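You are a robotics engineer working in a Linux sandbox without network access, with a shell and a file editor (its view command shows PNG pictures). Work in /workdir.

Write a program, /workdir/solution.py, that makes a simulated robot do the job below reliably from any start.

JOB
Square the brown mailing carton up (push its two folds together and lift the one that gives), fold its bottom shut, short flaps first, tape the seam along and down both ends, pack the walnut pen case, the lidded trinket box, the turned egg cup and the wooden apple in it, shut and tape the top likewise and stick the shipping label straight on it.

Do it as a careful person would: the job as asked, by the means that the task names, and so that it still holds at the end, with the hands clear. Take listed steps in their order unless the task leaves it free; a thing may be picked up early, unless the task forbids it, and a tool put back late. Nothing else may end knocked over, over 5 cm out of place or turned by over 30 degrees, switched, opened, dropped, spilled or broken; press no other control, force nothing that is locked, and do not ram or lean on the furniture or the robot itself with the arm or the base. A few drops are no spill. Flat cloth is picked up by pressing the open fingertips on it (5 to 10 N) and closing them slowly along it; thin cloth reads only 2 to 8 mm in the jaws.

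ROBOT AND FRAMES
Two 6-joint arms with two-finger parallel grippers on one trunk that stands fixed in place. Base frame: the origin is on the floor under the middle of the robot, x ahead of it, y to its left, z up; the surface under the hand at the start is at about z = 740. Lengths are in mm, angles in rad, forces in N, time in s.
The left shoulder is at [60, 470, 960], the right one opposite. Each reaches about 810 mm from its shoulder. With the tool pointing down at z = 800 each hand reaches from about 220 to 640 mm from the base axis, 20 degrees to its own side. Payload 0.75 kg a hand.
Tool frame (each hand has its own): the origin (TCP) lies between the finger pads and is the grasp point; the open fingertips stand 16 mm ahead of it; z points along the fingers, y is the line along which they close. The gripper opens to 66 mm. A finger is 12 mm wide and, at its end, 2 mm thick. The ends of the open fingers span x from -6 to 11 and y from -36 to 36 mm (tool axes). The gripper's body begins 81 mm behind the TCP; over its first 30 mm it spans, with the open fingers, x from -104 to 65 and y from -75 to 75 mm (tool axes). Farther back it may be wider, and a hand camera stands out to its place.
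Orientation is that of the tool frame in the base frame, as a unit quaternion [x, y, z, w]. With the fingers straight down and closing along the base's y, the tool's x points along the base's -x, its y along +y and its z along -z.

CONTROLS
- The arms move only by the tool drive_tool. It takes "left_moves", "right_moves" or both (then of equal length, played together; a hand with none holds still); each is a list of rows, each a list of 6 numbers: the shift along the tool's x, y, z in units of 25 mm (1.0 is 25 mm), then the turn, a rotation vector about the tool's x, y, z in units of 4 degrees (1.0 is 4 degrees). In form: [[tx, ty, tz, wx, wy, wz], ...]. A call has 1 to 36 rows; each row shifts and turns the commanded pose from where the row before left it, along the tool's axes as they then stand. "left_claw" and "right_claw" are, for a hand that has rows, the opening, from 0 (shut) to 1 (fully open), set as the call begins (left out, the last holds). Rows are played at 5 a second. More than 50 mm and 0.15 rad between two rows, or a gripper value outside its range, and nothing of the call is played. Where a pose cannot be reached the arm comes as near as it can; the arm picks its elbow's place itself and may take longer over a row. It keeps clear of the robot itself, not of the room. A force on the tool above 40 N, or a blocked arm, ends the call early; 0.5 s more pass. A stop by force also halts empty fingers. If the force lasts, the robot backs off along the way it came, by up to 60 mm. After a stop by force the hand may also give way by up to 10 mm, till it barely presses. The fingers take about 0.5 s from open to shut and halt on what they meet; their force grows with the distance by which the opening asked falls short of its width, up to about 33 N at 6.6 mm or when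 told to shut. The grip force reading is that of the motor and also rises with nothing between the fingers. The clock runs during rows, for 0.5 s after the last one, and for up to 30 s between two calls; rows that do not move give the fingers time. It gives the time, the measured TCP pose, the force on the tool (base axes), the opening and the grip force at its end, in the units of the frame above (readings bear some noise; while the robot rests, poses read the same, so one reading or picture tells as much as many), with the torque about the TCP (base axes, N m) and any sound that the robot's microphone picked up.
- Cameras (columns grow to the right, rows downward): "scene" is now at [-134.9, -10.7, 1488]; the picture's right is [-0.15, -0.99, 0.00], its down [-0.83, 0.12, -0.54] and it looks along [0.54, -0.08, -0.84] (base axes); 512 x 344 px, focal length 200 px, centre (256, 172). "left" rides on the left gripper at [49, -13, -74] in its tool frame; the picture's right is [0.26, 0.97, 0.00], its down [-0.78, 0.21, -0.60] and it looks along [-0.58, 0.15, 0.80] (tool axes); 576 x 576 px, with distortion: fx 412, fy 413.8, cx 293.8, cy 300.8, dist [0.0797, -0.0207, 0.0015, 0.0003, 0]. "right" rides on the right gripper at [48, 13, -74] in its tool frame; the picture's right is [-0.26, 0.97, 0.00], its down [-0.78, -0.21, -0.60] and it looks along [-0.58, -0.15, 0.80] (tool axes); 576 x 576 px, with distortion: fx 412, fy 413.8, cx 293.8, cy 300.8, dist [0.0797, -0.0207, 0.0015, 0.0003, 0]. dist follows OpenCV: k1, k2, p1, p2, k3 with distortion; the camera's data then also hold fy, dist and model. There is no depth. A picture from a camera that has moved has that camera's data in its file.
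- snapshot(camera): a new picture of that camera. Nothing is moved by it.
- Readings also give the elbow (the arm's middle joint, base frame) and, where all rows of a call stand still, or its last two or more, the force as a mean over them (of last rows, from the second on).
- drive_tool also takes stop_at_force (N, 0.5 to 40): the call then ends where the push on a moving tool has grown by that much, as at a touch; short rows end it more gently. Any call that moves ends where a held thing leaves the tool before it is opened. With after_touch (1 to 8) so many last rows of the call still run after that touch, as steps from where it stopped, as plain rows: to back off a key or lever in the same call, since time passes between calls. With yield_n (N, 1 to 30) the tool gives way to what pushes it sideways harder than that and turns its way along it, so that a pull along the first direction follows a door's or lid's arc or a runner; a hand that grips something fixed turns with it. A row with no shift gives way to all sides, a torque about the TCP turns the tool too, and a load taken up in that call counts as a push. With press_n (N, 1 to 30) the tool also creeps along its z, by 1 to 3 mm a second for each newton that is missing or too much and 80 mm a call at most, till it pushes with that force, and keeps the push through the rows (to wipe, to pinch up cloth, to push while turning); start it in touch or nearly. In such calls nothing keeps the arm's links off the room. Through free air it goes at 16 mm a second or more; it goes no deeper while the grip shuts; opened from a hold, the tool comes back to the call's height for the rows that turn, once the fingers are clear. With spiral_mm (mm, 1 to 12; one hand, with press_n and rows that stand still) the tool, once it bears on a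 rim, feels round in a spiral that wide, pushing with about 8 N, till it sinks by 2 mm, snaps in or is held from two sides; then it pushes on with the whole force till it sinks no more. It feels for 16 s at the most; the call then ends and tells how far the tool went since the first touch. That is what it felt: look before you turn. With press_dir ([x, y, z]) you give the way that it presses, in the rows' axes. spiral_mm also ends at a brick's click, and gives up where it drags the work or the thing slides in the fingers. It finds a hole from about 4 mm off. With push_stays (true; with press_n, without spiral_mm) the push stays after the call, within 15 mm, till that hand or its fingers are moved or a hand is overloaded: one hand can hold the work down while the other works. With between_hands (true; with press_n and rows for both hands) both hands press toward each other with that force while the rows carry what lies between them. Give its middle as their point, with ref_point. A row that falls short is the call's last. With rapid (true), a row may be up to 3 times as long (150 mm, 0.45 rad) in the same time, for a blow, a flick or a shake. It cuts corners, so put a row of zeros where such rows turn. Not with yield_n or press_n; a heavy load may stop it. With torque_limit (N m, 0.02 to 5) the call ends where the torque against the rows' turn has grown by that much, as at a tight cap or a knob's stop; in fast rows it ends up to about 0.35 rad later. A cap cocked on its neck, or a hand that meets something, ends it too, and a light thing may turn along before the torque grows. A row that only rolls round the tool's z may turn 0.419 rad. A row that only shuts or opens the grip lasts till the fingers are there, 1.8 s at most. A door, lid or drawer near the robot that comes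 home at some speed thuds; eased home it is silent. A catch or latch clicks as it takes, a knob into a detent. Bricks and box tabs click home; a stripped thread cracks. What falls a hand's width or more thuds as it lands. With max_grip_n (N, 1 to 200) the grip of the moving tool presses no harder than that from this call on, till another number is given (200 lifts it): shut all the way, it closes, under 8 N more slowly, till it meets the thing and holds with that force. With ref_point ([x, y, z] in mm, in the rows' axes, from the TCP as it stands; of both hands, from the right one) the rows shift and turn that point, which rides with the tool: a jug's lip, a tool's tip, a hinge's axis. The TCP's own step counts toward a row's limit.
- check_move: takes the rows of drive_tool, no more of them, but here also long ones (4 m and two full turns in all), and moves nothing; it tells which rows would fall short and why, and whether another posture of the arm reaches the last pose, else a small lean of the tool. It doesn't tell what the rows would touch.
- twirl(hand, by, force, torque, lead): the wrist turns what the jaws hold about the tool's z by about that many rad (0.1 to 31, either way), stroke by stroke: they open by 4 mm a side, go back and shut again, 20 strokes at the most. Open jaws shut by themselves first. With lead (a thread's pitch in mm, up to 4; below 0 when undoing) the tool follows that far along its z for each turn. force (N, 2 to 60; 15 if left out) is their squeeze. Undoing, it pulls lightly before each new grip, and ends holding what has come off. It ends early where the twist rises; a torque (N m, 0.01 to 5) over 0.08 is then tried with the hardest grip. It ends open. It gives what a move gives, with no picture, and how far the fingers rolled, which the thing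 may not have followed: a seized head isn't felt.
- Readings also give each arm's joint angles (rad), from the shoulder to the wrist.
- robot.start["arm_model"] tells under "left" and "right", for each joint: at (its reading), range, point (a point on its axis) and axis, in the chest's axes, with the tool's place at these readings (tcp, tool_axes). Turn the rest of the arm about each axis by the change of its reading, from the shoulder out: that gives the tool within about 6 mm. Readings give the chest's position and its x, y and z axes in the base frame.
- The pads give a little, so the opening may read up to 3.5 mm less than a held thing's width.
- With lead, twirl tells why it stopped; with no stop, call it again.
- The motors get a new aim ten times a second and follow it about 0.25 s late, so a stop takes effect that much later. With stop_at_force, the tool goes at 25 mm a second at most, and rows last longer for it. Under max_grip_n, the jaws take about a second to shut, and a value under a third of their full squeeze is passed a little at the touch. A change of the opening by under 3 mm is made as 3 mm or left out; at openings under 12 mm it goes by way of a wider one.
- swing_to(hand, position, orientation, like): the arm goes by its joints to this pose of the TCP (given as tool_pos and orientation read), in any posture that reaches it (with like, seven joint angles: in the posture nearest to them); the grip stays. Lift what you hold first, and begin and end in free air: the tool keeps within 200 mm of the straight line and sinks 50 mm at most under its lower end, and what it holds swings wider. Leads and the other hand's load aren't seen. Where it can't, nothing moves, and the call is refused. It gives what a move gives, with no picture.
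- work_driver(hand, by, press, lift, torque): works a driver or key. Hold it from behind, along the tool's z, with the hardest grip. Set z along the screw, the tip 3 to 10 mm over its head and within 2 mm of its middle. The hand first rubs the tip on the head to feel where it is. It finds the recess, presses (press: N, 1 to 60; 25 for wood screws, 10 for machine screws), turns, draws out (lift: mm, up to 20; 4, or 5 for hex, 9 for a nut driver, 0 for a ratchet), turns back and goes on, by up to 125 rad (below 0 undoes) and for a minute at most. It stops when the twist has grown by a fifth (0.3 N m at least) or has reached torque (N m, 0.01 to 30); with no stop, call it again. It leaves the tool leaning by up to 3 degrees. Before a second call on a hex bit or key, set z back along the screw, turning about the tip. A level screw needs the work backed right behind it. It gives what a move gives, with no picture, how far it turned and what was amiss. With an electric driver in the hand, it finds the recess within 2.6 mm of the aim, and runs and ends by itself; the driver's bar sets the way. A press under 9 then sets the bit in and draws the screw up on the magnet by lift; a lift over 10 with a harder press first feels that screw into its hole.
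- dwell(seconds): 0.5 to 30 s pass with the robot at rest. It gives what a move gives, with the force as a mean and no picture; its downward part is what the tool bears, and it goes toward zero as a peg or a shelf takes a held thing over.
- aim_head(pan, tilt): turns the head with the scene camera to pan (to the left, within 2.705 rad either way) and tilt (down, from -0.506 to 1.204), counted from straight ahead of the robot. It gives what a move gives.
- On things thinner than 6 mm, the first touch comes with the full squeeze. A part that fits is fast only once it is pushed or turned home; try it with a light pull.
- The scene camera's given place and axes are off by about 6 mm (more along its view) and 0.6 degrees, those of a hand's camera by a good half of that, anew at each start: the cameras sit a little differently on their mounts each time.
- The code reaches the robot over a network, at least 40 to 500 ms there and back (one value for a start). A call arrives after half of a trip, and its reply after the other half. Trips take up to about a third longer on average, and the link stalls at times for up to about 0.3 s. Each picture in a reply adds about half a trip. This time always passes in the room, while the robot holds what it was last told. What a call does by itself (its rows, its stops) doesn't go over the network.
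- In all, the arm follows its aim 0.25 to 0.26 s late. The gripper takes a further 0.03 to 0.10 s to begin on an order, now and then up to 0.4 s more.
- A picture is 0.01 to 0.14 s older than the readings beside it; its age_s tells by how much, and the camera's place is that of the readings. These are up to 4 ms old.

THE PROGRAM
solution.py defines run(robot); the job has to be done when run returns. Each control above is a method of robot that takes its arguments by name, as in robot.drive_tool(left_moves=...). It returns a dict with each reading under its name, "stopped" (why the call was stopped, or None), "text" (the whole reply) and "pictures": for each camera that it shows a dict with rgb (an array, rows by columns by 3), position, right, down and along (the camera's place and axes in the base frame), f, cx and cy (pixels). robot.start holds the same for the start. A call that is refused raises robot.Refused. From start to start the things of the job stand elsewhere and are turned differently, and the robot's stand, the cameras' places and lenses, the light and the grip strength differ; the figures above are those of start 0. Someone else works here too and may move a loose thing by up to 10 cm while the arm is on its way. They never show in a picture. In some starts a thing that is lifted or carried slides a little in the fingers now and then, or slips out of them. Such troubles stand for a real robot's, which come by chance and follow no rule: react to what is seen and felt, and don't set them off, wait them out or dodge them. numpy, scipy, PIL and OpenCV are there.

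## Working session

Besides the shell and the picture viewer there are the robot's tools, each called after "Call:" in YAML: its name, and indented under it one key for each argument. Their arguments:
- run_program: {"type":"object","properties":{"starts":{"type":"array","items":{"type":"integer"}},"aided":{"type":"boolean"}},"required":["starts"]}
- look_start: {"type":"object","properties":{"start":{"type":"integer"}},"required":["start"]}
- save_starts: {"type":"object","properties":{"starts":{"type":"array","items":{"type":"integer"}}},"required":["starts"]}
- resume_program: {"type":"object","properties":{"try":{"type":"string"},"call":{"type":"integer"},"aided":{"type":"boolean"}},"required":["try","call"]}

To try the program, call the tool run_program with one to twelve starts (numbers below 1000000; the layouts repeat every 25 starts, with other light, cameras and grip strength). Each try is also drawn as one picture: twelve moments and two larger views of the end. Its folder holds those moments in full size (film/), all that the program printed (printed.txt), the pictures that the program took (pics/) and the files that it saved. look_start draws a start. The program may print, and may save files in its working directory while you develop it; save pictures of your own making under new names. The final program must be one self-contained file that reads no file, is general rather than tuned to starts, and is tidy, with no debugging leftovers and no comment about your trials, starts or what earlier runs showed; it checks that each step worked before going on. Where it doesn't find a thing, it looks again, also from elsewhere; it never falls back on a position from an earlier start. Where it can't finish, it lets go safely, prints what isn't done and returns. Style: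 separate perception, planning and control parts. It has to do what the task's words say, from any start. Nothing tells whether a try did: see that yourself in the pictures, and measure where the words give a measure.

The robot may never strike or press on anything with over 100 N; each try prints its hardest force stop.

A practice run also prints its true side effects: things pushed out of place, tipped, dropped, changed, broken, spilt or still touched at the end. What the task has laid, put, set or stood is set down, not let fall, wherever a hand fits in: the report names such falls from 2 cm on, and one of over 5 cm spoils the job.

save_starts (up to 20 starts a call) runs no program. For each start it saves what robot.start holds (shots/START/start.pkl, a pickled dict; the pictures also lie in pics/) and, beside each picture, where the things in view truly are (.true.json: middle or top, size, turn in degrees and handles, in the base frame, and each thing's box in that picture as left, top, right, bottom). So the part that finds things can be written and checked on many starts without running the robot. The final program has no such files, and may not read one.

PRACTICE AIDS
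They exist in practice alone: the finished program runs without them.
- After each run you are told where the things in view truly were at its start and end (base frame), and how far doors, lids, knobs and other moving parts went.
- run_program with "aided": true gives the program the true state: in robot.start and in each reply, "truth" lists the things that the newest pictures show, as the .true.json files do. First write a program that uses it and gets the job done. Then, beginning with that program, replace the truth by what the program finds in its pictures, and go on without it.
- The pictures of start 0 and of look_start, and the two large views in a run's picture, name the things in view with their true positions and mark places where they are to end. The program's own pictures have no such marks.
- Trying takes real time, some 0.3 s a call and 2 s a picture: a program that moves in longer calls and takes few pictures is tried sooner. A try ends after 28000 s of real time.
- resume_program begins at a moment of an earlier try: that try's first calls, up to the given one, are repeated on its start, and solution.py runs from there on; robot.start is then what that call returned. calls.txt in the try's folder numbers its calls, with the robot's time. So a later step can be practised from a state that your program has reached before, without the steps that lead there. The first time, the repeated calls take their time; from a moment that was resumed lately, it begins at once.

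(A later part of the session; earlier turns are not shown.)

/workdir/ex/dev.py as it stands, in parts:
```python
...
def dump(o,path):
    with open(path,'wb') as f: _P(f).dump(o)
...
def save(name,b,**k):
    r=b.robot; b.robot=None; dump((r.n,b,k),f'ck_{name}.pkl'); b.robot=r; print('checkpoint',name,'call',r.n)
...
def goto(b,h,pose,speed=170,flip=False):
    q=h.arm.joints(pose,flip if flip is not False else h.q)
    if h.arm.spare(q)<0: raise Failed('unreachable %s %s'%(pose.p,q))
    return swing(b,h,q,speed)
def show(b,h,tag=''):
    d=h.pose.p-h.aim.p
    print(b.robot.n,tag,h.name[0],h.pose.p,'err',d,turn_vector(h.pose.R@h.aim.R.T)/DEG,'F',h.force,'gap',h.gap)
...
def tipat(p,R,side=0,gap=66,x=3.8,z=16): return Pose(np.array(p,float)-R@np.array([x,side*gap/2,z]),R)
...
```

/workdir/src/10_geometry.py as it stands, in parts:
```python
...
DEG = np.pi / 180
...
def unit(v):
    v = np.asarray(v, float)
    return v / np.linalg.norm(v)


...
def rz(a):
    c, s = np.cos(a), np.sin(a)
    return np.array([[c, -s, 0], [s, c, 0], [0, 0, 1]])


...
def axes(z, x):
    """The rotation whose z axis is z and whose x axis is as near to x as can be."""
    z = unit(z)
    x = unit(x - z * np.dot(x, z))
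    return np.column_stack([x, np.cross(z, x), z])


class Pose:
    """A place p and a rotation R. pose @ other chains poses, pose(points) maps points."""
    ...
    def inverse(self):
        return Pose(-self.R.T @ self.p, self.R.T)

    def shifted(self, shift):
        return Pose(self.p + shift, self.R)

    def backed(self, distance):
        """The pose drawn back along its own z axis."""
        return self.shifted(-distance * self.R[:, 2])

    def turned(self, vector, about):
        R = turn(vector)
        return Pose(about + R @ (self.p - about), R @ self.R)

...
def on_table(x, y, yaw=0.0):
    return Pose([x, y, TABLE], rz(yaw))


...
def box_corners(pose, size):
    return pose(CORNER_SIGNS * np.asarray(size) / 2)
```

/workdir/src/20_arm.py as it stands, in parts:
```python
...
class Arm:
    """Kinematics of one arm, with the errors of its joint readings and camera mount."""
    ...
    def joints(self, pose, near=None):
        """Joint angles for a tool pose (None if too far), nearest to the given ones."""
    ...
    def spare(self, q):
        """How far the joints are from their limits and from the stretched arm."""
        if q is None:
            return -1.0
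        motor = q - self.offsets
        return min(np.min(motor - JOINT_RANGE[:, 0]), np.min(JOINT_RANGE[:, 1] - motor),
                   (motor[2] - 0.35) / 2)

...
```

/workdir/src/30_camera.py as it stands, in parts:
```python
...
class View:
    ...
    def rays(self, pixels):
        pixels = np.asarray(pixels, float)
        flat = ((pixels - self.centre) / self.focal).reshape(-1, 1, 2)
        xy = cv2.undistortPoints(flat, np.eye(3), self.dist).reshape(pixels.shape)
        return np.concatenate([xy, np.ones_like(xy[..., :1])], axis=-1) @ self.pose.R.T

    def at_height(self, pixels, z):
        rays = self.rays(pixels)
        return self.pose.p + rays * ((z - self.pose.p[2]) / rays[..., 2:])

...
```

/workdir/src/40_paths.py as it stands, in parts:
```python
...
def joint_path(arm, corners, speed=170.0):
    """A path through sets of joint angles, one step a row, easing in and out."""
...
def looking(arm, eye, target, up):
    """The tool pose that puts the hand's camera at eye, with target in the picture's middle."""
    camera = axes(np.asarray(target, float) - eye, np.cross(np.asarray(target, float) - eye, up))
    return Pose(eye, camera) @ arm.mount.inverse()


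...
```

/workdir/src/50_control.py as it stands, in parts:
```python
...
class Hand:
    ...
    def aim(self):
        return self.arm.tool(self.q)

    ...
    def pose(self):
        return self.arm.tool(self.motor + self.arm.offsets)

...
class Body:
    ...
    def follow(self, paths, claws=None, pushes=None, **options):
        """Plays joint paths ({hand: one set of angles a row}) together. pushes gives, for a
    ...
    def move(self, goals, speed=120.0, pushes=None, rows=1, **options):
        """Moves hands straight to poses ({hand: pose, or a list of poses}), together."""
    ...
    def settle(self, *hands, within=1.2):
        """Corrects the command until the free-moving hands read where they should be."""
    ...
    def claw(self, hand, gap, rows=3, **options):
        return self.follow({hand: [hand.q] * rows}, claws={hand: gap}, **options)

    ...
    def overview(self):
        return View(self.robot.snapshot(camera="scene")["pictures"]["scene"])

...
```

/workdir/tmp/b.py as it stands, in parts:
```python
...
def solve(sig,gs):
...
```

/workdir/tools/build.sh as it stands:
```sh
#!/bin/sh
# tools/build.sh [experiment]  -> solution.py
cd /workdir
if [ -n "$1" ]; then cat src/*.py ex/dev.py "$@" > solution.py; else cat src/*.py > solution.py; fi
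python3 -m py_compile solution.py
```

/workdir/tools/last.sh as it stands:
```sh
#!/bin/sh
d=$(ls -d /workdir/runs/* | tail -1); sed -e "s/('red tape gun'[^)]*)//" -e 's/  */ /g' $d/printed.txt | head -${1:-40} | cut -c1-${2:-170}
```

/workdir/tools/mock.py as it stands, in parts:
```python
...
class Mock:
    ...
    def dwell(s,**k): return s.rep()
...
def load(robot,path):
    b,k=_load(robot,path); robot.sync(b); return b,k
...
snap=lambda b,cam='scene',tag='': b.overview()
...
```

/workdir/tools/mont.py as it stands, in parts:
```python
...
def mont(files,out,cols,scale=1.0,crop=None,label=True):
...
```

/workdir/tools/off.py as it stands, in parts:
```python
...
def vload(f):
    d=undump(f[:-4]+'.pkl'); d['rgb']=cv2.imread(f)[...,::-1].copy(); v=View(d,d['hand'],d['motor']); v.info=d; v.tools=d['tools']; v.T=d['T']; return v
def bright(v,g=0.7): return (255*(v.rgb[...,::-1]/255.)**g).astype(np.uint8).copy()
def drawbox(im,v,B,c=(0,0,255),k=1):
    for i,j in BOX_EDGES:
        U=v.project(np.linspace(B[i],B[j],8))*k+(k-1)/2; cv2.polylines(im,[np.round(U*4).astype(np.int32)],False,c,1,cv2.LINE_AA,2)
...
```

Call:
resume_program:
  try: "012_start4"
  call: 38
  aided: true

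```text
start 4: the program ran to its end; ended at 115 s after 14 calls; force stops 0; side effects: order carton is still touched; order carton back is still touched; picture: runs/017_start4/film.png
truly, at the start (base frame, mm): brown mailing carton middle [405.0, -150.0, 742.0], turned -90.0 degrees; walnut pen case middle [667.0, -227.0, 753.0], turned -71.0 degrees; brown mailing carton inside top [360.0, -150.0, 813.0], turned -90.0 degrees; lidded trinket box middle [514.0, 12.0, 761.0], turned -66.0 degrees; turned egg cup middle [420.0, 12.0, 761.0], turned 89.0 degrees; wooden apple middle [360.0, 170.0, 760.0], turned -154.0 degrees; shipping label middle [598.0, 80.0, 815.0], turned -90.0 degrees; brown mailing carton front bottom flap middle [319.0, -150.0, 742.0], turned to 0.0 degrees (shut 90.0, open 0.0); brown mailing carton back bottom flap middle [319.0, -290.0, 751.0], turned to 0.0 degrees (shut 90.0, open 0.0); brown mailing carton back wall middle [405.0, -290.0, 751.0], turned to 178.0 degrees (shut 90.0, open 0.0); brown mailing carton left bottom flap middle [323.0, -115.0, 748.0], turned to 0.0 degrees (shut 90.0, open 0.0); brown mailing carton left wall middle [405.0, -115.0, 748.0], turned to 2.0 degrees (shut 90.0, open 0.0); brown mailing carton front top flap middle [491.0, -150.0, 742.0], turned to 0.0 degrees (shut 90.0, open 0.0); brown mailing carton back top flap middle [491.0, -290.0, 751.0], turned to 0.0 degrees (shut 90.0, open 0.0); brown mailing carton left top flap middle [487.0, -115.0, 748.0], turned to 0.0 degrees (shut 90.0, open 0.0); red tape gun middle [434.0, -526.0, 769.0], turned 10.0 degrees
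truly, at the end (base frame, mm): walnut pen case middle [667.0, -227.0, 753.0], turned -71.0 degrees; brown mailing carton inside top [360.0, -143.0, 820.0], turned -90.0 degrees; lidded trinket box middle [514.0, 12.0, 761.0], turned -66.0 degrees; turned egg cup middle [420.0, 12.0, 761.0], turned 89.0 degrees; wooden apple middle [360.0, 170.0, 760.0], turned -154.0 degrees; shipping label middle [598.0, 80.0, 815.0], turned -90.0 degrees; brown mailing carton right wall middle [404.0, -323.0, 763.0], turned to 2.0 degrees (shut 90.0, open 0.0); brown mailing carton left wall middle [405.0, -112.0, 753.0], turned to 2.0 degrees (shut 90.0, open 0.0); brown mailing carton left bottom flap middle [323.0, -112.0, 753.0], turned to 0.0 degrees (shut 90.0, open 0.0); brown mailing carton back wall middle [404.0, -287.0, 767.0], turned to 178.0 degrees (shut 90.0, open 0.0); brown mailing carton front bottom flap middle [319.0, -148.0, 749.0], turned to 0.2 degrees (shut 90.0, open 0.0); brown mailing carton back bottom flap middle [318.0, -287.0, 767.0], turned to 0.0 degrees (shut 90.0, open 0.0); brown mailing carton left top flap middle [487.0, -113.0, 753.0], turned to 0.0 degrees (shut 90.0, open 0.0); red tape gun middle [434.0, -526.0, 769.0], turned 10.0 degrees; brown mailing carton back top flap middle [491.0, -287.0, 767.0], turned to 0.0 degrees (shut 90.0, open 0.0); label feeder middle [631.0, 80.0, 777.0], turned -90.0 degrees
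truly, parts that move: brown mailing carton front bottom flap turns from 90 (shut) to 0 (open) degrees: 0 at the start, 0 to 0.2 on the way, 0.2 at the end; brown mailing carton back bottom flap turns from 90 (shut) to 0 (open) degrees: 0 at the start, 0 to 0 on the way, 0 at the end; brown mailing carton back wall turns from 90 (shut) to 0 (open) degrees: 178 at the start, 178 to 178 on the way, 178 at the end; brown mailing carton left bottom flap turns from 90 (shut) to 0 (open) degrees: 0 at the start, 0 to 0 on the way, 0 at the end; brown mailing carton left wall turns from 90 (shut) to 0 (open) degrees: 2 at the start, 2 to 2 on the way, 2 at the end; brown mailing carton front top flap turns from 90 (shut) to 0 (open) degrees: 0 at the start, 0 to 0 on the way, 0 at the end; brown mailing carton back top flap turns from 90 (shut) to 0 (open) degrees: 0 at the start, 0 to 0 on the way, 0 at the end; brown mailing carton left top flap turns from 90 (shut) to 0 (open) degrees: 0 at the start, 0 to 0 on the way, 0 at the end
47  l [380.2 -31.5 756.2] err [ 1.4 -1.3  1.4] [-0.1  0.   0.3] F [-0.5  1.5  4.9] gap 0.0
48  l [380.2 -31.4 756.1] err [ 1.4 -1.2  1.3] [-0.1 -0.2 -0.1] F [-1.  11.5  8.7] gap 0.0
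48  r [ 402.6 -397.5  757.9] err [-1.  -2.2  0.8] [-0.1 -0.3 -0.5] F [  0.4 -14.9  -1.9] gap 66.1
49 6 r [ 402.1 -396.9  767.1] err [-1.5 -0.2  0.8] [-0.  -0.2 -0.6] F [  1.5 -13.2  -1. ] gap 66.1
50 snap scene  bbf=0 bw=178 fbf=0 lbf=0 ltf=0 lw=2 rbf=0 rtf=-0 rw=2 ('red tape gun', [434.0, -526.0, 769.0], 10.0, 0)
51 12 r [ 402.3 -395.5  780.3] err [-1.3 -0.9  0.2] [-0.1  0.  -0.5] F [  1.1 -16.1  -1.8] gap 66.1
52 snap scene  bbf=0 bw=178 fbf=0 lbf=0 ltf=0 lw=2 rbf=0 rtf=-0 rw=2 ('red tape gun', [434.0, -526.0, 769.0], 10.0, 0)
```

```bash
cd /workdir && cat > ex/e6.py <<'EOF'
def run(robot):
    b,k=load(robot,'012_start4/ck_cal.pkl'); c=k['c']; L,R=b.left,b.right
    u,w=c.R[:,0],c.R[:,1]   # u: to the right fold, w: to the top flaps
    def left(t,h,out=0): return tipat(c([-106-out,-36,h]),axes(-Z*np.cos(t*DEG)+u*np.sin(t*DEG),-w),-1,4)
    def right(t,h,out=0): return tipat(c([246+out,-12,h]),axes(-Z*np.cos(t*DEG)-u*np.sin(t*DEG),u),x=-0.8)
    def arc(th): return right(np.interp(th,[10,60,110],[10,25,42]),140*np.sin(th*DEG)-np.interp(th,[2,60],[3.5,10]),140*(np.cos(th*DEG)-1)+np.interp(th,[2,40,90],[0,1,3]))
    b.follow({L:joint_path(L.arm,[L.q,L.arm.joints(left(30,120,8),L.q)]),R:joint_path(R.arm,[R.q,R.arm.joints(right(20,120,8),R.q)])},claws={L:0})
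    tl,hl=30,2; done=False
    for tr,hr in ((10,1.5),(17,2.5),(21,3.2),(27,8)):
        b.move({L:left(tl,15,8),R:right(tr,15,8)}); b.move({L:left(tl,hl,8),R:right(tr,hr+2,8)},40); b.move({L:left(tl,hl,2),R:right(tr,hr,2)},20); b.settle(R,within=0.6)
        b.move({L:left(tl,hl,2)},rows=4,pushes={L:-8*Z})
        b.move({L:left(tl,hl,2),R:right(tr,hr,-2)},20,rows=8,pushes={L:10*u-8*Z,R:-13*u}); print(tr,hr,R.pose([-.8,0,16]))
        b.move({L:left(tl,hl,2),R:right(tr,hr+12,-2)},20)
        for f in (13,20,26,32):
            b.move({L:left(tl,hl,2),R:right(tr,hr+12,-2)},20,rows=4,pushes={L:(f-3)*u-8*Z,R:-f*u}); b.overview(); th=b.robot.T['c left wall']['now']; print(f,R.force,R.pose([-.8,0,16]),th)
            if th>4.5: done=True; break
        if done: break
        b.move({L:left(tl,hl),R:right(tr,hr)},20); b.move({L:left(tl,hl,8),R:right(tr,hr,8)},20,rows=5,pushes={L:0*u,R:0*u})
    else: return
    last=7
    for th,f in ((14,16),(25,8),(50,5),(78,3)):
        ths=np.linspace(last,th,5)[1:]; last=th; d=unit(c.R@[210+140*np.cos(th*DEG),0,140*np.sin(th*DEG)])
        b.move({L:[left(tl,hl,2)]*4,R:[arc(t) for t in ths]},15 if th<15 else 40,pushes={L:.8*f*u-8*Z,R:-f*d}); show(b,R,th); snap(b)
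    save('sq80',b,c=c)
    b.move({R:[R.aim.shifted(40*u+20*Z),R.aim.shifted(90*u+80*Z)]},60,pushes={R:0*u}); snap(b); b.robot.dwell(seconds=10); snap(b)
EOF
tools/build.sh ex/e6.py && python3 tools/mock.py | tail -1
```

```text
mock ok, time 83.10000000000001
```

Call:
resume_program:
  try: "012_start4"
  call: 38
  aided: true

```text
start 4: the program ran to its end; ended at 141 s after 27 calls; force stops 0; side effects: none; picture: runs/018_start4/film.png
truly, at the start (base frame, mm): brown mailing carton middle [405.0, -150.0, 742.0], turned -90.0 degrees; walnut pen case middle [667.0, -227.0, 753.0], turned -71.0 degrees; brown mailing carton inside top [360.0, -150.0, 813.0], turned -90.0 degrees; lidded trinket box middle [514.0, 12.0, 761.0], turned -66.0 degrees; turned egg cup middle [420.0, 12.0, 761.0], turned 89.0 degrees; wooden apple middle [360.0, 170.0, 760.0], turned -154.0 degrees; shipping label middle [598.0, 80.0, 815.0], turned -90.0 degrees; brown mailing carton front bottom flap middle [319.0, -150.0, 742.0], turned to 0.0 degrees (shut 90.0, open 0.0); brown mailing carton back bottom flap middle [319.0, -290.0, 751.0], turned to 0.0 degrees (shut 90.0, open 0.0); brown mailing carton back wall middle [405.0, -290.0, 751.0], turned to 178.0 degrees (shut 90.0, open 0.0); brown mailing carton left bottom flap middle [323.0, -115.0, 748.0], turned to 0.0 degrees (shut 90.0, open 0.0); brown mailing carton left wall middle [405.0, -115.0, 748.0], turned to 2.0 degrees (shut 90.0, open 0.0); brown mailing carton front top flap middle [491.0, -150.0, 742.0], turned to 0.0 degrees (shut 90.0, open 0.0); brown mailing carton back top flap middle [491.0, -290.0, 751.0], turned to 0.0 degrees (shut 90.0, open 0.0); brown mailing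 carton left top flap middle [487.0, -115.0, 748.0], turned to 0.0 degrees (shut 90.0, open 0.0); red tape gun middle [434.0, -526.0, 769.0], turned 10.0 degrees
truly, at the end (base frame, mm): walnut pen case middle [667.0, -227.0, 753.0], turned -71.0 degrees; brown mailing carton inside top [362.0, -150.0, 813.0], turned -89.0 degrees; lidded trinket box middle [514.0, 12.0, 761.0], turned -66.0 degrees; turned egg cup middle [420.0, 12.0, 761.0], turned 89.0 degrees; wooden apple middle [360.0, 170.0, 760.0], turned -154.0 degrees; shipping label middle [598.0, 80.0, 815.0], turned -90.0 degrees; brown mailing carton left wall middle [405.0, -107.0, 776.0], turned to 25.4 degrees (shut 90.0, open 0.0); brown mailing carton left bottom flap middle [323.0, -109.0, 776.0], turned to -0.0 degrees (shut 90.0, open 0.0); brown mailing carton front bottom flap middle [320.0, -151.0, 742.0], turned to 0.1 degrees (shut 90.0, open 0.0); brown mailing carton left top flap middle [488.0, -105.0, 776.0], turned to -0.0 degrees (shut 90.0, open 0.0); brown mailing carton back wall middle [409.0, -276.0, 806.0], turned to 154.6 degrees (shut 90.0, open 0.0); brown mailing carton back bottom flap middle [323.0, -278.0, 806.0], turned to 0.0 degrees (shut 90.0, open 0.0); brown mailing carton right bottom flap middle [328.0, -320.0, 772.0], turned to -0.1 degrees (shut 90.0, open 0.0); brown mailing carton back top flap middle [496.0, -274.0, 806.0], turned to 0.0 degrees (shut 90.0, open 0.0); red tape gun middle [434.0, -526.0, 769.0], turned 10.0 degrees; label feeder middle [631.0, 80.0, 777.0], turned -90.0 degrees
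truly, parts that move: brown mailing carton front bottom flap turns from 90 (shut) to 0 (open) degrees: 0 at the start, 0 to 0.2 on the way, 0.1 at the end; brown mailing carton back bottom flap turns from 90 (shut) to 0 (open) degrees: 0 at the start, 0 to 0 on the way, 0 at the end; brown mailing carton back wall turns from 90 (shut) to 0 (open) degrees: 178 at the start, 103 to 178 on the way, 154.6 at the end; brown mailing carton left bottom flap turns from 90 (shut) to 0 (open) degrees: 0 at the start, 0 to 0 on the way, -0 at the end; brown mailing carton left wall turns from 90 (shut) to 0 (open) degrees: 2 at the start, 2 to 77 on the way, 25.4 at the end; brown mailing carton front top flap turns from 90 (shut) to 0 (open) degrees: 0 at the start, 0 to 0.1 on the way, 0.1 at the end; brown mailing carton back top flap turns from 90 (shut) to 0 (open) degrees: 0 at the start, 0 to 0 on the way, 0 at the end; brown mailing carton left top flap turns from 90 (shut) to 0 (open) degrees: 0 at the start, 0 to 0 on the way, -0 at the end
10 1.5 [ 401.5 -393.6  743.1]
13 [  3.  -13.3  -2.7] [ 401.5 -393.   753.9] 2.0
20 [  2.4 -19.3  -1.1] [ 401.1 -392.6  754.3] 6.7
54 14 r [ 401.5 -393.3  784.4] err [-2.1  0.5 -0.2] [-0.1  0.1 -0.2] F [  2.  -17.9  -0.4] gap 66.1
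55 snap scene  bbf=0 bw=167 fbf=0 lbf=0 ltf=0 lw=13 rbf=-0 rtf=-0 rw=13 ('red tape gun', [434.0, -526.0, 769.0], 10.0, 0)
56 25 r [ 404.2 -384.9  809. ] err [0.7 1.1 0.6] [ 0.3 -0.1 -0.5] F [-0.3 -7.5 -0.5] gap 66.1
57 snap scene  bbf=0 btf=0 bw=156 fbf=0 lbf=0 ltf=0 lw=24 rbf=-0 rtf=-0 rw=24
58 50 r [ 404.5 -351.9  856. ] err [ 1.5 -0.1  3.1] [ 0.3 -0.5 -0.5] F [ 1.8 -5.3  0.3] gap 66.1
59 snap scene  bbf=0 btf=0 bw=131 fbf=0 lbf=0 ltf=0 lw=49 rbf=-0 rtf=-0 rw=49
60 78 r [ 401.5 -292.9  882.8] err [-0.8  1.4  2.6] [ 0.3 -0.5  0.2] F [-1.2 -2.5  1.3] gap 66.1
61 snap scene  bbf=0 bw=105 fbf=0 lbf=0 ltf=0 lw=76 rbf=-0 rtf=-0 rw=75 ('c', [406.0, -149.0, 747.0], -89.0, 2)
checkpoint sq80 call 61
63 snap scene  bbf=0 btf=0 bw=155 fbf=0 ftf=0 lbf=-0 ltf=-0 lw=25 rbf=-0 rw=25
65 snap scene  bbf=0 btf=0 bw=155 fbf=0 ftf=0 lbf=-0 ltf=-0 lw=25 rbf=-0 rw=25
```

```bash
cd /workdir
cat >> ex/dev.py <<'EOF'
def tr(b,name='c'):
    """truth pose of the front wall in my frame: x along wall to right, y to top flaps, z inward"""
    return b.robot.T[name]
EOF
cat > ex/e7.py <<'EOF'
def run(robot):
    b,k=load(robot,'018_start4/ck_sq80.pkl'); c=k['c']; L,R=b.left,b.right
    u,w=c.R[:,0],c.R[:,1]
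    W=c@on_table(405,-150,-90*DEG).inverse()
    def corner(c,th,t,depth):
        Rm=axes(-Z*np.cos(t*DEG)-u*np.sin(t*DEG),u)
        return tipat(c([106+141*np.cos(th*DEG),-6,5+141*np.sin(th*DEG)]),Rm,x=-0.8-depth*.35,z=16-depth)
    b.move({R:[corner(c,78,10,10),corner(c,78,-22,10)]},60,pushes={R:-2*u-4*Z}); snap(b)
    b.move({L:L.aim.shifted(-10*u+30*Z)},60,pushes={L:0*u}); b.move({L:L.aim.shifted(-150*u+150*Z)}); snap(b)
    b.move({R:[corner(c,t,-22,10) for t in (84,90,95)]},40,pushes={R:-1*u-5*Z}); show(b,R); snap(b)
    b.move({R:[corner(c,t,-22,10) for t in (102,110,118,125)]},40,pushes={R:-1*u-2*Z}); show(b,R); snap(b)
    b.move({R:[corner(c,t,-22,10) for t in (118,110,102,95,90)]},30,pushes={R:-1*Z}); show(b,R); snap(b)
    b.move({R:R.aim.shifted(60*Z+30*u)},40,pushes={R:0*u}); snap(b)
    for top in (135,145,155):
        T=b.robot.T; th=T['c left wall']['now']; p=np.array(T['c left wall']['pivot']); 
        if th<55: return
        D=W(p); c2=Pose(D-c.R@[-105+140*np.cos(th*DEG),0,3.4+140*np.sin(th*DEG)],c.R); print(c2.p)
        top_at=lambda t,up=0:tipat(c2([75+140*np.cos(t*DEG),0,6.8+140*np.sin(t*DEG)+up]),axes(-Z,u))
        b.move({R:top_at(th,30)}); b.move({R:top_at(th)},30,pushes={R:-4*Z})
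        b.move({R:[top_at(t) for t in np.linspace(th,top,9)[1:]]},40); show(b,R); snap(b)
        b.move({R:[top_at(t) for t in np.linspace(top,top-45,7)[1:]]},40,pushes={R:-2*Z}); snap(b)
        b.move({R:top_at(top-45,50)},30,pushes={R:0*Z}); snap(b,tag='rest')
EOF
tools/build.sh ex/e7.py && python3 tools/mock.py | tail -1
```

```text
Traceback (most recent call last):
  File "/workdir/tools/mock.py", line 49, in <module>
    m=Mock(); run(m); print('mock ok, time',m.t)
              ~~~^^^
  File "<string>", line 829, in run
KeyError: 'pivot'
```

Call:
resume_program:
  try: "018_start4"
  call: 61
  aided: true

```text
start 4: the program ran to its end; ended at 148 s after 13 calls; force stops 0; side effects: none; picture: runs/019_start4/film.png
truly, at the start (base frame, mm): brown mailing carton middle [405.0, -150.0, 742.0], turned -90.0 degrees; walnut pen case middle [667.0, -227.0, 753.0], turned -71.0 degrees; brown mailing carton inside top [360.0, -150.0, 813.0], turned -90.0 degrees; lidded trinket box middle [514.0, 12.0, 761.0], turned -66.0 degrees; turned egg cup middle [420.0, 12.0, 761.0], turned 89.0 degrees; wooden apple middle [360.0, 170.0, 760.0], turned -154.0 degrees; shipping label middle [598.0, 80.0, 815.0], turned -90.0 degrees; brown mailing carton front bottom flap middle [319.0, -150.0, 742.0], turned to 0.0 degrees (shut 90.0, open 0.0); brown mailing carton back bottom flap middle [319.0, -290.0, 751.0], turned to 0.0 degrees (shut 90.0, open 0.0); brown mailing carton back wall middle [405.0, -290.0, 751.0], turned to 178.0 degrees (shut 90.0, open 0.0); brown mailing carton left bottom flap middle [323.0, -115.0, 748.0], turned to 0.0 degrees (shut 90.0, open 0.0); brown mailing carton left wall middle [405.0, -115.0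, 748.0], turned to 2.0 degrees (shut 90.0, open 0.0); brown mailing carton front top flap middle [491.0, -150.0, 742.0], turned to 0.0 degrees (shut 90.0, open 0.0); brown mailing carton back top flap middle [491.0, -290.0, 751.0], turned to 0.0 degrees (shut 90.0, open 0.0); brown mailing carton left top flap middle [487.0, -115.0, 748.0], turned to 0.0 degrees (shut 90.0, open 0.0); red tape gun middle [434.0, -526.0, 769.0], turned 10.0 degrees
truly, at the end (base frame, mm): walnut pen case middle [667.0, -227.0, 753.0], turned -71.0 degrees; brown mailing carton inside top [350.0, -96.0, 836.0], turned -91.0 degrees; lidded trinket box middle [514.0, 12.0, 761.0], turned -66.0 degrees; wooden apple middle [360.0, 170.0, 760.0], turned -154.0 degrees; shipping label middle [598.0, 80.0, 815.0], turned -90.0 degrees; brown mailing carton back wall middle [393.0, -215.0, 811.0], turned to 149.3 degrees (shut 90.0, open 0.0); brown mailing carton back top flap middle [479.0, -216.0, 811.0], turned to 0.0 degrees (shut 90.0, open 0.0); brown mailing carton back bottom flap middle [306.0, -213.0, 811.0], turned to 0.1 degrees (shut 90.0, open 0.0); brown mailing carton left wall middle [396.0, -45.0, 816.0], turned to 30.7 degrees (shut 90.0, open 0.0); brown mailing carton right bottom flap middle [309.0, -248.0, 763.0], turned to 0.9 degrees (shut 90.0, open 0.0); brown mailing carton left bottom flap middle [313.0, -43.0, 816.0], turned to 0.0 degrees (shut 90.0, open 0.0); brown mailing carton left top flap middle [478.0, -46.0, 816.0], turned to 0.0 degrees (shut 90.0, open 0.0); brown mailing carton front bottom flap middle [309.0, -78.0, 767.0], turned to 0.6 degrees (shut 90.0, open 0.0); brown mailing carton front top flap middle [482.0, -82.0, 767.0], turned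 to 0.3 degrees (shut 90.0, open 0.0); red tape gun middle [434.0, -526.0, 769.0], turned 10.0 degrees; label feeder middle [631.0, 80.0, 777.0], turned -90.0 degrees
truly, parts that move: brown mailing carton front bottom flap turns from 90 (shut) to 0 (open) degrees: 0 at the start, 0 to 0.6 on the way, 0.6 at the end; brown mailing carton back bottom flap turns from 90 (shut) to 0 (open) degrees: 0 at the start, 0 to 0.1 on the way, 0.1 at the end; brown mailing carton back wall turns from 90 (shut) to 0 (open) degrees: 178 at the start, 99.9 to 178 on the way, 149.3 at the end; brown mailing carton left bottom flap turns from 90 (shut) to 0 (open) degrees: 0 at the start, 0 to 0 on the way, 0 at the end; brown mailing carton left wall turns from 90 (shut) to 0 (open) degrees: 2 at the start, 2 to 80.1 on the way, 30.7 at the end; brown mailing carton front top flap turns from 90 (shut) to 0 (open) degrees: 0 at the start, 0 to 0.3 on the way, 0.3 at the end; brown mailing carton back top flap turns from 90 (shut) to 0 (open) degrees: 0 at the start, 0 to 0 on the way, 0 at the end; brown mailing carton left top flap turns from 90 (shut) to 0 (open) degrees: 0 at the start, 0 to 0 on the way, 0 at the end
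63 snap scene  bbf=0 bw=102 fbf=0 lbf=0 ltf=0 lw=78 rbf=1 rtf=-0 rw=78 ('c', [409.0, -148.0, 745.0], -87.0, 1)
66 snap scene  bbf=0 btf=0 bw=149 ftf=0 lbf=0 ltf=0 lw=31 rbf=1 rtf=-0 rw=31
67  r [ 405.6 -240.7  890.1] err [-2.1  2.4 -2.5] [0.6 0.2 0.4] F [-2.1 -3.  -0.1] gap 66.1
68 snap scene  bbf=0 btf=0 bw=149 fbf=1 ftf=0 lbf=0 lw=31 rbf=1 rtf=-0 rw=31
69  r [ 405.6 -172.1  866.6] err [-1.2  2.4 -1.1] [ 0.3 -0.   0.3] F [-3.4 -3.5  0.6] gap 66.1
70 snap scene  bbf=0 btf=0 bw=149 ftf=0 lbf=0 ltf=0 lw=31 rbf=1 rtf=-0 rw=31
71  r [ 408.  -255.7  893.1] err [ 0.2 -0.3 -0.1] [ 0.3 -0.2  0.2] F [ 3.5  3.  -0.5] gap 66.1
72 snap scene  bbf=0 btf=0 bw=149 fbf=1 ftf=0 lbf=0 lw=31 rbf=1 rtf=-0 rw=31
74 snap scene  bbf=0 btf=0 bw=149 fbf=1 lbf=0 ltf=0 lw=31 rbf=1 rtf=-0 rw=31
```

```bash
cd /workdir && pip list 2>/dev/null | tr -s ' ' | tr '\n' ';'; which gcc g++ cc; cat > tmp/a.py <<'EOF'
exec(open('/workdir/tools/off.py').read())
ims=[]
for n,h in ((61,'left'),(63,'left'),(65,'left'),(56,'right')):
    v=vload('runs/012_start4/v/%03d_%s.png'%(n,h)); im=bright(v,0.5); print(v.pose.p)
    drawbox(im,v,box_corners(Pose([50,0,815]),[300,1100,30]))
    ims.append(im)
mont(ims,'tmp/m.png',4,0.7)
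EOF
python3 tmp/a.py && echo ok
```

```text
[328.4 194.8 962.2]
[ 378.  -103.9 1095. ]
[ 298.6  -83.5 1091.7]
[ 345.2 -687.7  913.5]
okwhich: no gcc in (/usr/local/sbin:/usr/local/bin:/usr/sbin:/usr/bin:/sbin:/bin)
which: no g++ in (/usr/local/sbin:/usr/local/bin:/usr/sbin:/usr/bin:/sbin:/bin)
which: no cc in (/usr/local/sbin:/usr/local/bin:/usr/sbin:/usr/bin:/sbin:/bin)
```

View /workdir/tmp/m.png

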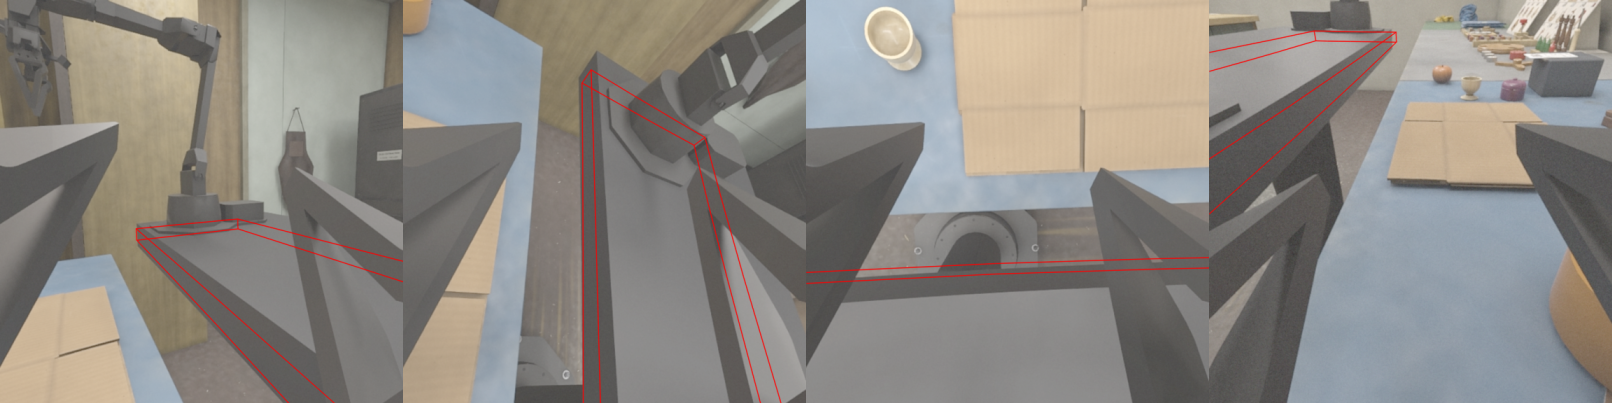

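```bash
cd /workdir && cat > tmp/a.py <<'EOF'
exec(open('/workdir/tools/off.py').read())
a=vload('runs/012_start4/v/065_left.png'); c=vload('runs/012_start4/v/056_right.png')
print(a.smooth[370:430:2,200].mean(1).round()); print(c.smooth[170:330:4,30].mean(1).round())
for name,ua,uc in (('top',[200,417],[30,200]),('low',[200,385],[30,305])):
    ra,rc=a.rays(np.array([ua],float))[0],c.rays(np.array([uc],float))[0]
    t=np.linalg.solve(np.column_stack([ra[[0,2]],-rc[[0,2]]]),(c.pose.p-a.pose.p)[[0,2]]); print(name,a.pose.p+t[0]*ra)
print(a.at_height(np.array([[200,302.]]),740))
EOF
python3 tmp/a.py
```

```text
[32. 30. 29. 29. 29. 29. 28. 29. 31. 33. 34. 35. 35. 36. 35. 35. 36. 35. 34. 34. 35. 34. 35. 34. 34. 34. 55. 78. 77. 78.]
[59. 70. 76. 71. 29. 31. 29. 29. 28. 30. 29. 28. 28. 29. 27. 28. 28. 29. 27. 26. 28. 29. 24. 25. 27. 24. 26. 25. 24. 24. 25. 26. 25. 26. 24. 25. 43. 54. 51. 52.]
top [181.4 -30.8 822.8]
low [187.8 -23.3 778.2]
[[247.2 -19.6 740. ]]
```

```bash
cd /workdir
cat > tmp/a.py <<'EOF'
exec(open('/workdir/tools/off.py').read())
L=Arm('left'); ALL={}
for s in range(25):
    T={}
    for f in glob.glob('shots/%d/pics/*.true.json'%s):
        d=json.load(open(f)); d=d if isinstance(d,list) else d['things']
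        for t in d: T[t['name'].replace('brown mailing carton','c')]=t
    i=T['c inside']; yaw=i['yaw']*DEG; c=on_table(*(np.array(i['top'])+45*rz(yaw)[:,1])[:2],yaw); ALL[s]=(c.p,yaw,T)
    A=c([-105,0,0]); u=c.R[:,0]; wr=A+216*(Z*np.cos(30*DEG)-u*np.sin(30*DEG))
    g=lambda n:(tuple(int(x) for x in T[n]['centre'][:2]) if n in T else None)
    print(s,'c',c.p[:2].round(),round(yaw/DEG),'A',A[:2].round(),'reach',int(np.linalg.norm(wr-L.shoulder)),'pen',g('walnut pen case'),'tr',g('lidded trinket box'),'cup',g('turned egg cup'),'ap',g('wooden apple'),'lab',g('shipping label') or g('label feeder'),'gun',g('red tape gun'))
pickle.dump(ALL,open('tmp/layouts.pkl','wb'))
EOF
python3 tmp/a.py | tr -d ' ' | sed 's/pen/ pen/;s/reach/ r/'
```

```text
0c[450.-189.]-115A[494.-94.] r669 pen(636,-228)tr(300,0)cup(515,-1)ap(427,49)lab(596,50)gunNone
1c[393.-180.]-66A[350.-84.] r518 pen(486,65)tr(303,81)cup(611,-51)ap(428,153)lab(649,86)gun(477,-533)
2c[427.-62.]-106A[456.39.] r538 pen(642,-150)tr(454,193)cup(445,114)ap(282,46)lab(599,88)gunNone
3c[356.-111.]-61A[305.-19.] r440 pen(577,-130)tr(305,161)cup(545,-10)ap(452,149)lab(580,135)gunNone
4c[405.-150.]-90A[405.-45.] r534 pen(667,-227)tr(514,12)cup(420,12)ap(360,170)lab(598,80)gun(434,-526)
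5c[401.-197.]-92A[405.-92.] r572 pen(604,-166)tr(313,18)cup(569,111)ap(409,2)lab(560,2)gun(382,-587)
6c[405.-150.]-90A[405.-45.] r534 pen(634,-157)tr(290,33)cup(325,128)ap(458,154)lab(598,80)gun(434,-526)
7c[393.-261.]-94A[400.-156.] r625 pen(596,-255)tr(382,24)cup(281,-94)ap(401,-84)lab(554,-49)gunNone
8c[381.-166.]-73A[350.-65.] r504 pen(608,-129)tr(348,94)cup(297,12)ap(465,20)lab(610,31)gunNone
9c[353.-177.]-95A[362.-72.] r535 pen(643,-124)tr(434,142)cup(303,91)ap(388,54)lab(638,89)gunNone
10c[373.-148.]-80A[355.-45.] r494 pen(657,-160)tr(325,135)cup(635,125)ap(493,60)lab(589,12)gun(454,-483)
11c[411.-291.]-71A[376.-192.] r627 pen(630,-247)tr(427,-101)cup(299,-24)ap(432,25)lab(574,-9)gun(482,-658)
12c[404.-98.]-71A[369.1.] r459 pen(649,-178)tr(563,93)cup(373,65)ap(326,157)lab(669,131)gunNone
13c[435.-127.]-94A[442.-22.] r548 pen(669,-128)tr(380,60)cup(386,141)ap(456,30)lab(593,45)gun(470,-467)
14c[407.-146.]-93A[412.-41.] r540 pen(646,-175)tr(582,-11)cup(354,24)ap(545,83)lab(666,105)gunNone
15c[389.-119.]-100A[408.-15.] r528 pen(632,-67)tr(305,83)cup(392,207)ap(406,108)lab(584,159)gunNone
16c[405.-250.]-90A[405.-145.] r614 pen(620,-185)tr(301,-90)cup(335,2)ap(488,-67)lab(598,-20)gunNone
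17c[425.-131.]-93A[430.-26.] r541 pen(590,-140)tr(410,57)cup(675,-163)ap(311,50)lab(618,109)gunNone
18c[372.-154.]-108A[404.-54.] r566 pen(578,9)tr(295,116)cup(403,114)ap(284,212)lab(487,170)gunNone
19c[469.-26.]-82A[454.78.] r475 pen(675,-151)tr(318,168)cup(423,127)ap(432,204)lab(649,173)gun(474,-378)
20c[405.-150.]-90A[405.-45.] r534 pen(635,-234)tr(581,-46)cup(515,40)ap(346,152)lab(598,80)gunNone
21c[390.-125.]-97A[402.-21.] r524 pen(647,-152)tr(571,-29)cup(447,32)ap(311,122)lab(643,98)gun(522,-499)
22c[319.-112.]-89A[317.-7.] r450 pen(560,-150)tr(290,137)cup(313,62)ap(529,-15)lab(458,116)gun(411,-436)
23c[400.-140.]-101A[420.-37.] r553 pen(620,-290)tr(632,-124)cup(409,117)ap(458,30)lab(586,14)gun(434,-484)
24c[405.-150.]-90A[405.-45.] r534 pen(633,-77)tr(394,9)cup(520,84)ap(394,119)lab(598,80)gunNone
```

```bash
cd /workdir
cat >> ex/dev.py <<'EOF'
ROLLER=np.array([141.5,-50.7,29.0])
def gun_at(p,travel,elev):
    """gun pose: roller centre at p, handle elev degrees above the travel direction"""
    t=unit(travel); back=t*np.cos(elev*DEG)+Z*np.sin(elev*DEG); Rm=axes(np.cross(Z,t),-back)
    return Pose(np.array(p,float)-Rm@ROLLER,Rm)
def view(b,h,eye,tgt,ups=(Z,-Z,X,-X,Y,-Y),tilt=14,tag=''):
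    eye=np.array(eye,float)
    for u in ups:
        P=looking(h.arm,eye,tgt,u); P=P.turned(tilt*DEG*P.R[:,1],eye); q=h.arm.joints(P,h.q)
        if h.arm.spare(q)>0.03: break
    else: print('no view',eye); return
    goto(b,h,P); return snap(b,h.name,tag)
EOF
cat > ex/e8.py <<'EOF'
def run(robot):
    b,k=load(robot,'012_start4/ck_cal.pkl'); c=k['c']; L,R=b.left,b.right
    G=on_table(446.2,-523.2,10.7*DEG)
    grip=tipat([-42,-17,11],axes(-Z,X))     # tool in gun frame, camera toward the nose
    P=G@grip
    goto(b,R,P.backed(130)); b.claw(R,50); b.move({R:P.backed(40)}); b.settle(R); b.move({R:P},40); b.settle(R); show(b,R)
    b.claw(R,0,5); show(b,R); snap(b,'right'); f0=R.force
    R.load=(3.0,grip.inverse()([20,0,29]))
    b.move({R:P.backed(100)},60); show(b,R); snap(b,'right')
    T=lambda p,e: gun_at(p,-X,e)@grip
    print(T([480,-300,850],90).p,T([480,-300,850],90).R)
    goto(b,R,P.backed(260)); goto(b,R,T([480,-300,850],80),100); show(b,R); snap(b,'right')
    view(b,L,[420,0,950],[450,-300,900])
    save('gun',b,c=c,grip=grip)
EOF
tools/build.sh ex/e8.py && python3 tools/mock.py v | tail -12
```

```text
50  r [ 395.2 -547.   757.3] err [-9.1  1.4 -9.7] [ 0.6  1.6 -0.8] F [ 0.3  0.8 -0.7] gap 50.0
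51  r [ 395.2 -547.   757.3] err [-9.1  1.4 -9.7] [ 0.6  1.6 -0.8] F [ 0.3  0.8 -0.7] gap 3
53  r [ 408.6 -549.5  875.6] err [ 4.2 -1.1  8.6] [ 0.1 -1.5 -0.8] F [ 0.3  0.8 -0.7] gap 3
[ 513.7 -298.  1037.3] [[ 0. -1.  0.]
 [ 0.  0.  1.]
 [-1. -0.  0.]]
57  r [ 478.4 -297.  1038.9] err [-2.3  1.  -1.4] [0.4 0.2 0.4] F [ 0.3  0.8 -0.7] gap 3
checkpoint gun call 60
mock ok, time 39.39999999999999
```

Call:
resume_program:
  try: "012_start4"
  call: 38
  aided: true

```text
start 4: the program ran to its end; ended at 140 s after 22 calls; force stops 0; side effects: tape gun is still touched; picture: runs/020_start4/film.png
truly, at the start (base frame, mm): brown mailing carton middle [405.0, -150.0, 742.0], turned -90.0 degrees; walnut pen case middle [667.0, -227.0, 753.0], turned -71.0 degrees; brown mailing carton inside top [360.0, -150.0, 813.0], turned -90.0 degrees; lidded trinket box middle [514.0, 12.0, 761.0], turned -66.0 degrees; turned egg cup middle [420.0, 12.0, 761.0], turned 89.0 degrees; wooden apple middle [360.0, 170.0, 760.0], turned -154.0 degrees; shipping label middle [598.0, 80.0, 815.0], turned -90.0 degrees; brown mailing carton front bottom flap middle [319.0, -150.0, 742.0], turned to 0.0 degrees (shut 90.0, open 0.0); brown mailing carton back bottom flap middle [319.0, -290.0, 751.0], turned to 0.0 degrees (shut 90.0, open 0.0); brown mailing carton back wall middle [405.0, -290.0, 751.0], turned to 178.0 degrees (shut 90.0, open 0.0); brown mailing carton left bottom flap middle [323.0, -115.0, 748.0], turned to 0.0 degrees (shut 90.0, open 0.0); brown mailing carton left wall middle [405.0, -115.0, 748.0], turned to 2.0 degrees (shut 90.0, open 0.0); brown mailing carton front top flap middle [491.0, -150.0, 742.0], turned to 0.0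 degrees (shut 90.0, open 0.0); brown mailing carton back top flap middle [491.0, -290.0, 751.0], turned to 0.0 degrees (shut 90.0, open 0.0); brown mailing carton left top flap middle [487.0, -115.0, 748.0], turned to 0.0 degrees (shut 90.0, open 0.0); red tape gun middle [434.0, -526.0, 769.0], turned 10.0 degrees
truly, at the end (base frame, mm): walnut pen case middle [667.0, -227.0, 753.0], turned -71.0 degrees; brown mailing carton inside top [360.0, -150.0, 813.0], turned -90.0 degrees; lidded trinket box middle [514.0, 12.0, 761.0], turned -66.0 degrees; turned egg cup middle [420.0, 12.0, 761.0], turned 89.0 degrees; wooden apple middle [360.0, 170.0, 760.0], turned -154.0 degrees; shipping label middle [598.0, 80.0, 815.0], turned -90.0 degrees; red tape gun middle [491.0, -277.0, 999.0], turned 77.0 degrees; brown mailing carton left wall middle [405.0, -115.0, 748.0], turned to 2.0 degrees (shut 90.0, open 0.0); brown mailing carton left top flap middle [487.0, -115.0, 748.0], turned to 0.0 degrees (shut 90.0, open 0.0); brown mailing carton front top flap middle [491.0, -150.0, 742.0], turned to 0.0 degrees (shut 90.0, open 0.0); brown mailing carton left bottom flap middle [323.0, -115.0, 748.0], turned to 0.0 degrees (shut 90.0, open 0.0); brown mailing carton front bottom flap middle [319.0, -150.0, 742.0], turned to 0.0 degrees (shut 90.0, open 0.0); brown mailing carton back wall middle [405.0, -290.0, 751.0], turned to 178.0 degrees (shut 90.0, open 0.0); brown mailing carton back top flap middle [491.0, -290.0, 751.0], turned to 0.0 degrees (shut 90.0, open 0.0); brown mailing carton back bottom flap middle [319.0, -290.0, 751.0], turned to 0.0 degrees (shut 90.0, open 0.0); label feeder middle [631.0, 80.0, 777.0], turned -90.0 degrees
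truly, parts that move: brown mailing carton front bottom flap turns from 90 (shut) to 0 (open) degrees: 0 at the start, 0 to 0 on the way, 0 at the end; brown mailing carton back bottom flap turns from 90 (shut) to 0 (open) degrees: 0 at the start, 0 to 0 on the way, 0 at the end; brown mailing carton back wall turns from 90 (shut) to 0 (open) degrees: 178 at the start, 178 to 178 on the way, 178 at the end; brown mailing carton left bottom flap turns from 90 (shut) to 0 (open) degrees: 0 at the start, 0 to 0 on the way, 0 at the end; brown mailing carton left wall turns from 90 (shut) to 0 (open) degrees: 2 at the start, 2 to 2 on the way, 2 at the end; brown mailing carton front top flap turns from 90 (shut) to 0 (open) degrees: 0 at the start, 0 to 0 on the way, 0 at the end; brown mailing carton back top flap turns from 90 (shut) to 0 (open) degrees: 0 at the start, 0 to 0 on the way, 0 at the end; brown mailing carton left top flap turns from 90 (shut) to 0 (open) degrees: 0 at the start, 0 to 0 on the way, 0 at the end
50  r [ 405.8 -548.6  768.7] err [ 1.5 -0.2  1.7] [ 0.  -0.2  0.1] F [ 0.   1.4 -2.2] gap 50.2
51  r [ 406.7 -548.7  769.6] err [ 2.4 -0.3  2.6] [ 0.  -0.2  0.1] F [0.9 0.9 0.6] gap 21.7
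52 snap right  bbf=0 btf=0 bw=178 fbf=0 lbf=0 ltf=0 lw=2 ('red tape gun', [434.0, -527.0, 769.0], 10.0, 0)
53  r [ 403.4 -548.6  863. ] err [-1.  -0.2 -4. ] [0.  0.5 0.3] F [ 0.8  0.7 -6.8] gap 21.7
54 snap right  bbf=0 btf=0 bw=178 fbf=0 rbf=-0 ('red tape gun', [430.0, -526.0, 862.0], 10.0, 1)
[ 513.7 -298.  1037.3] [[ 0. -1.  0.]
 [ 0.  0.  1.]
 [-1. -0.  0.]]
57  r [ 478.  -299.  1037.1] err [-2.7 -1.  -3.2] [0.2 1.4 0.2] F [-1.  -0.5 -3.1] gap 21.7
58 snap right  bbf=0 btf=0 bw=178 fbf=0 lbf=0 ltf=0 lw=2 ('red tape gun', [492.0, -277.0, 999.0], 77.0, 123)
60 snap left  bbf=0 btf=0 bw=178 fbf=0 ftf=0 lbf=0 ltf=0 lw=2 ('red tape gun', [491.0, -277.0, 999.0], 77.0, 123)
checkpoint gun call 60
```

```bash
cd /workdir && cat > tools/vm.py <<'EOF'
"""montage of the newest run's v/ pictures: vm.py cols scale [numbers | f<k> for film frames]"""
import sys,glob,cv2,numpy as np,os
sys.path.append('/workdir/tools'); from mont import mont
d=os.environ.get('RUN') or sorted(glob.glob('/workdir/runs/*'))[-1]; ims=[]
sel=sys.argv[3:]
fs=[glob.glob(d+'/film/%02d_*'%int(s[1:]))[0] if s[0]=='f' else glob.glob(d+'/v/%03d_*.png'%int(s))[0] for s in sel] if sel else [f for f in sorted(glob.glob(d+'/v/*.png')) if 'scene' not in f]
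for f in fs:
    im=cv2.imread(f)
    if 'film' in f: im=cv2.resize(im[40:340,170:570],None,fx=1.44,fy=1.44,interpolation=cv2.INTER_CUBIC)
    if 'scene' in f: im=cv2.resize(im[70:286,112:400],None,fx=2,fy=2,interpolation=cv2.INTER_CUBIC)
    im=(255*(im/255.)**0.65).astype(np.uint8); cv2.putText(im,os.path.basename(f)[:-4],(4,22),0,.8,(0,255,255),2); ims.append(im)
mont(ims,'/workdir/tmp/m.png',int(sys.argv[1]),float(sys.argv[2]))
EOF
python3 tools/vm.py 4 0.7
```

```text
(no output)
```

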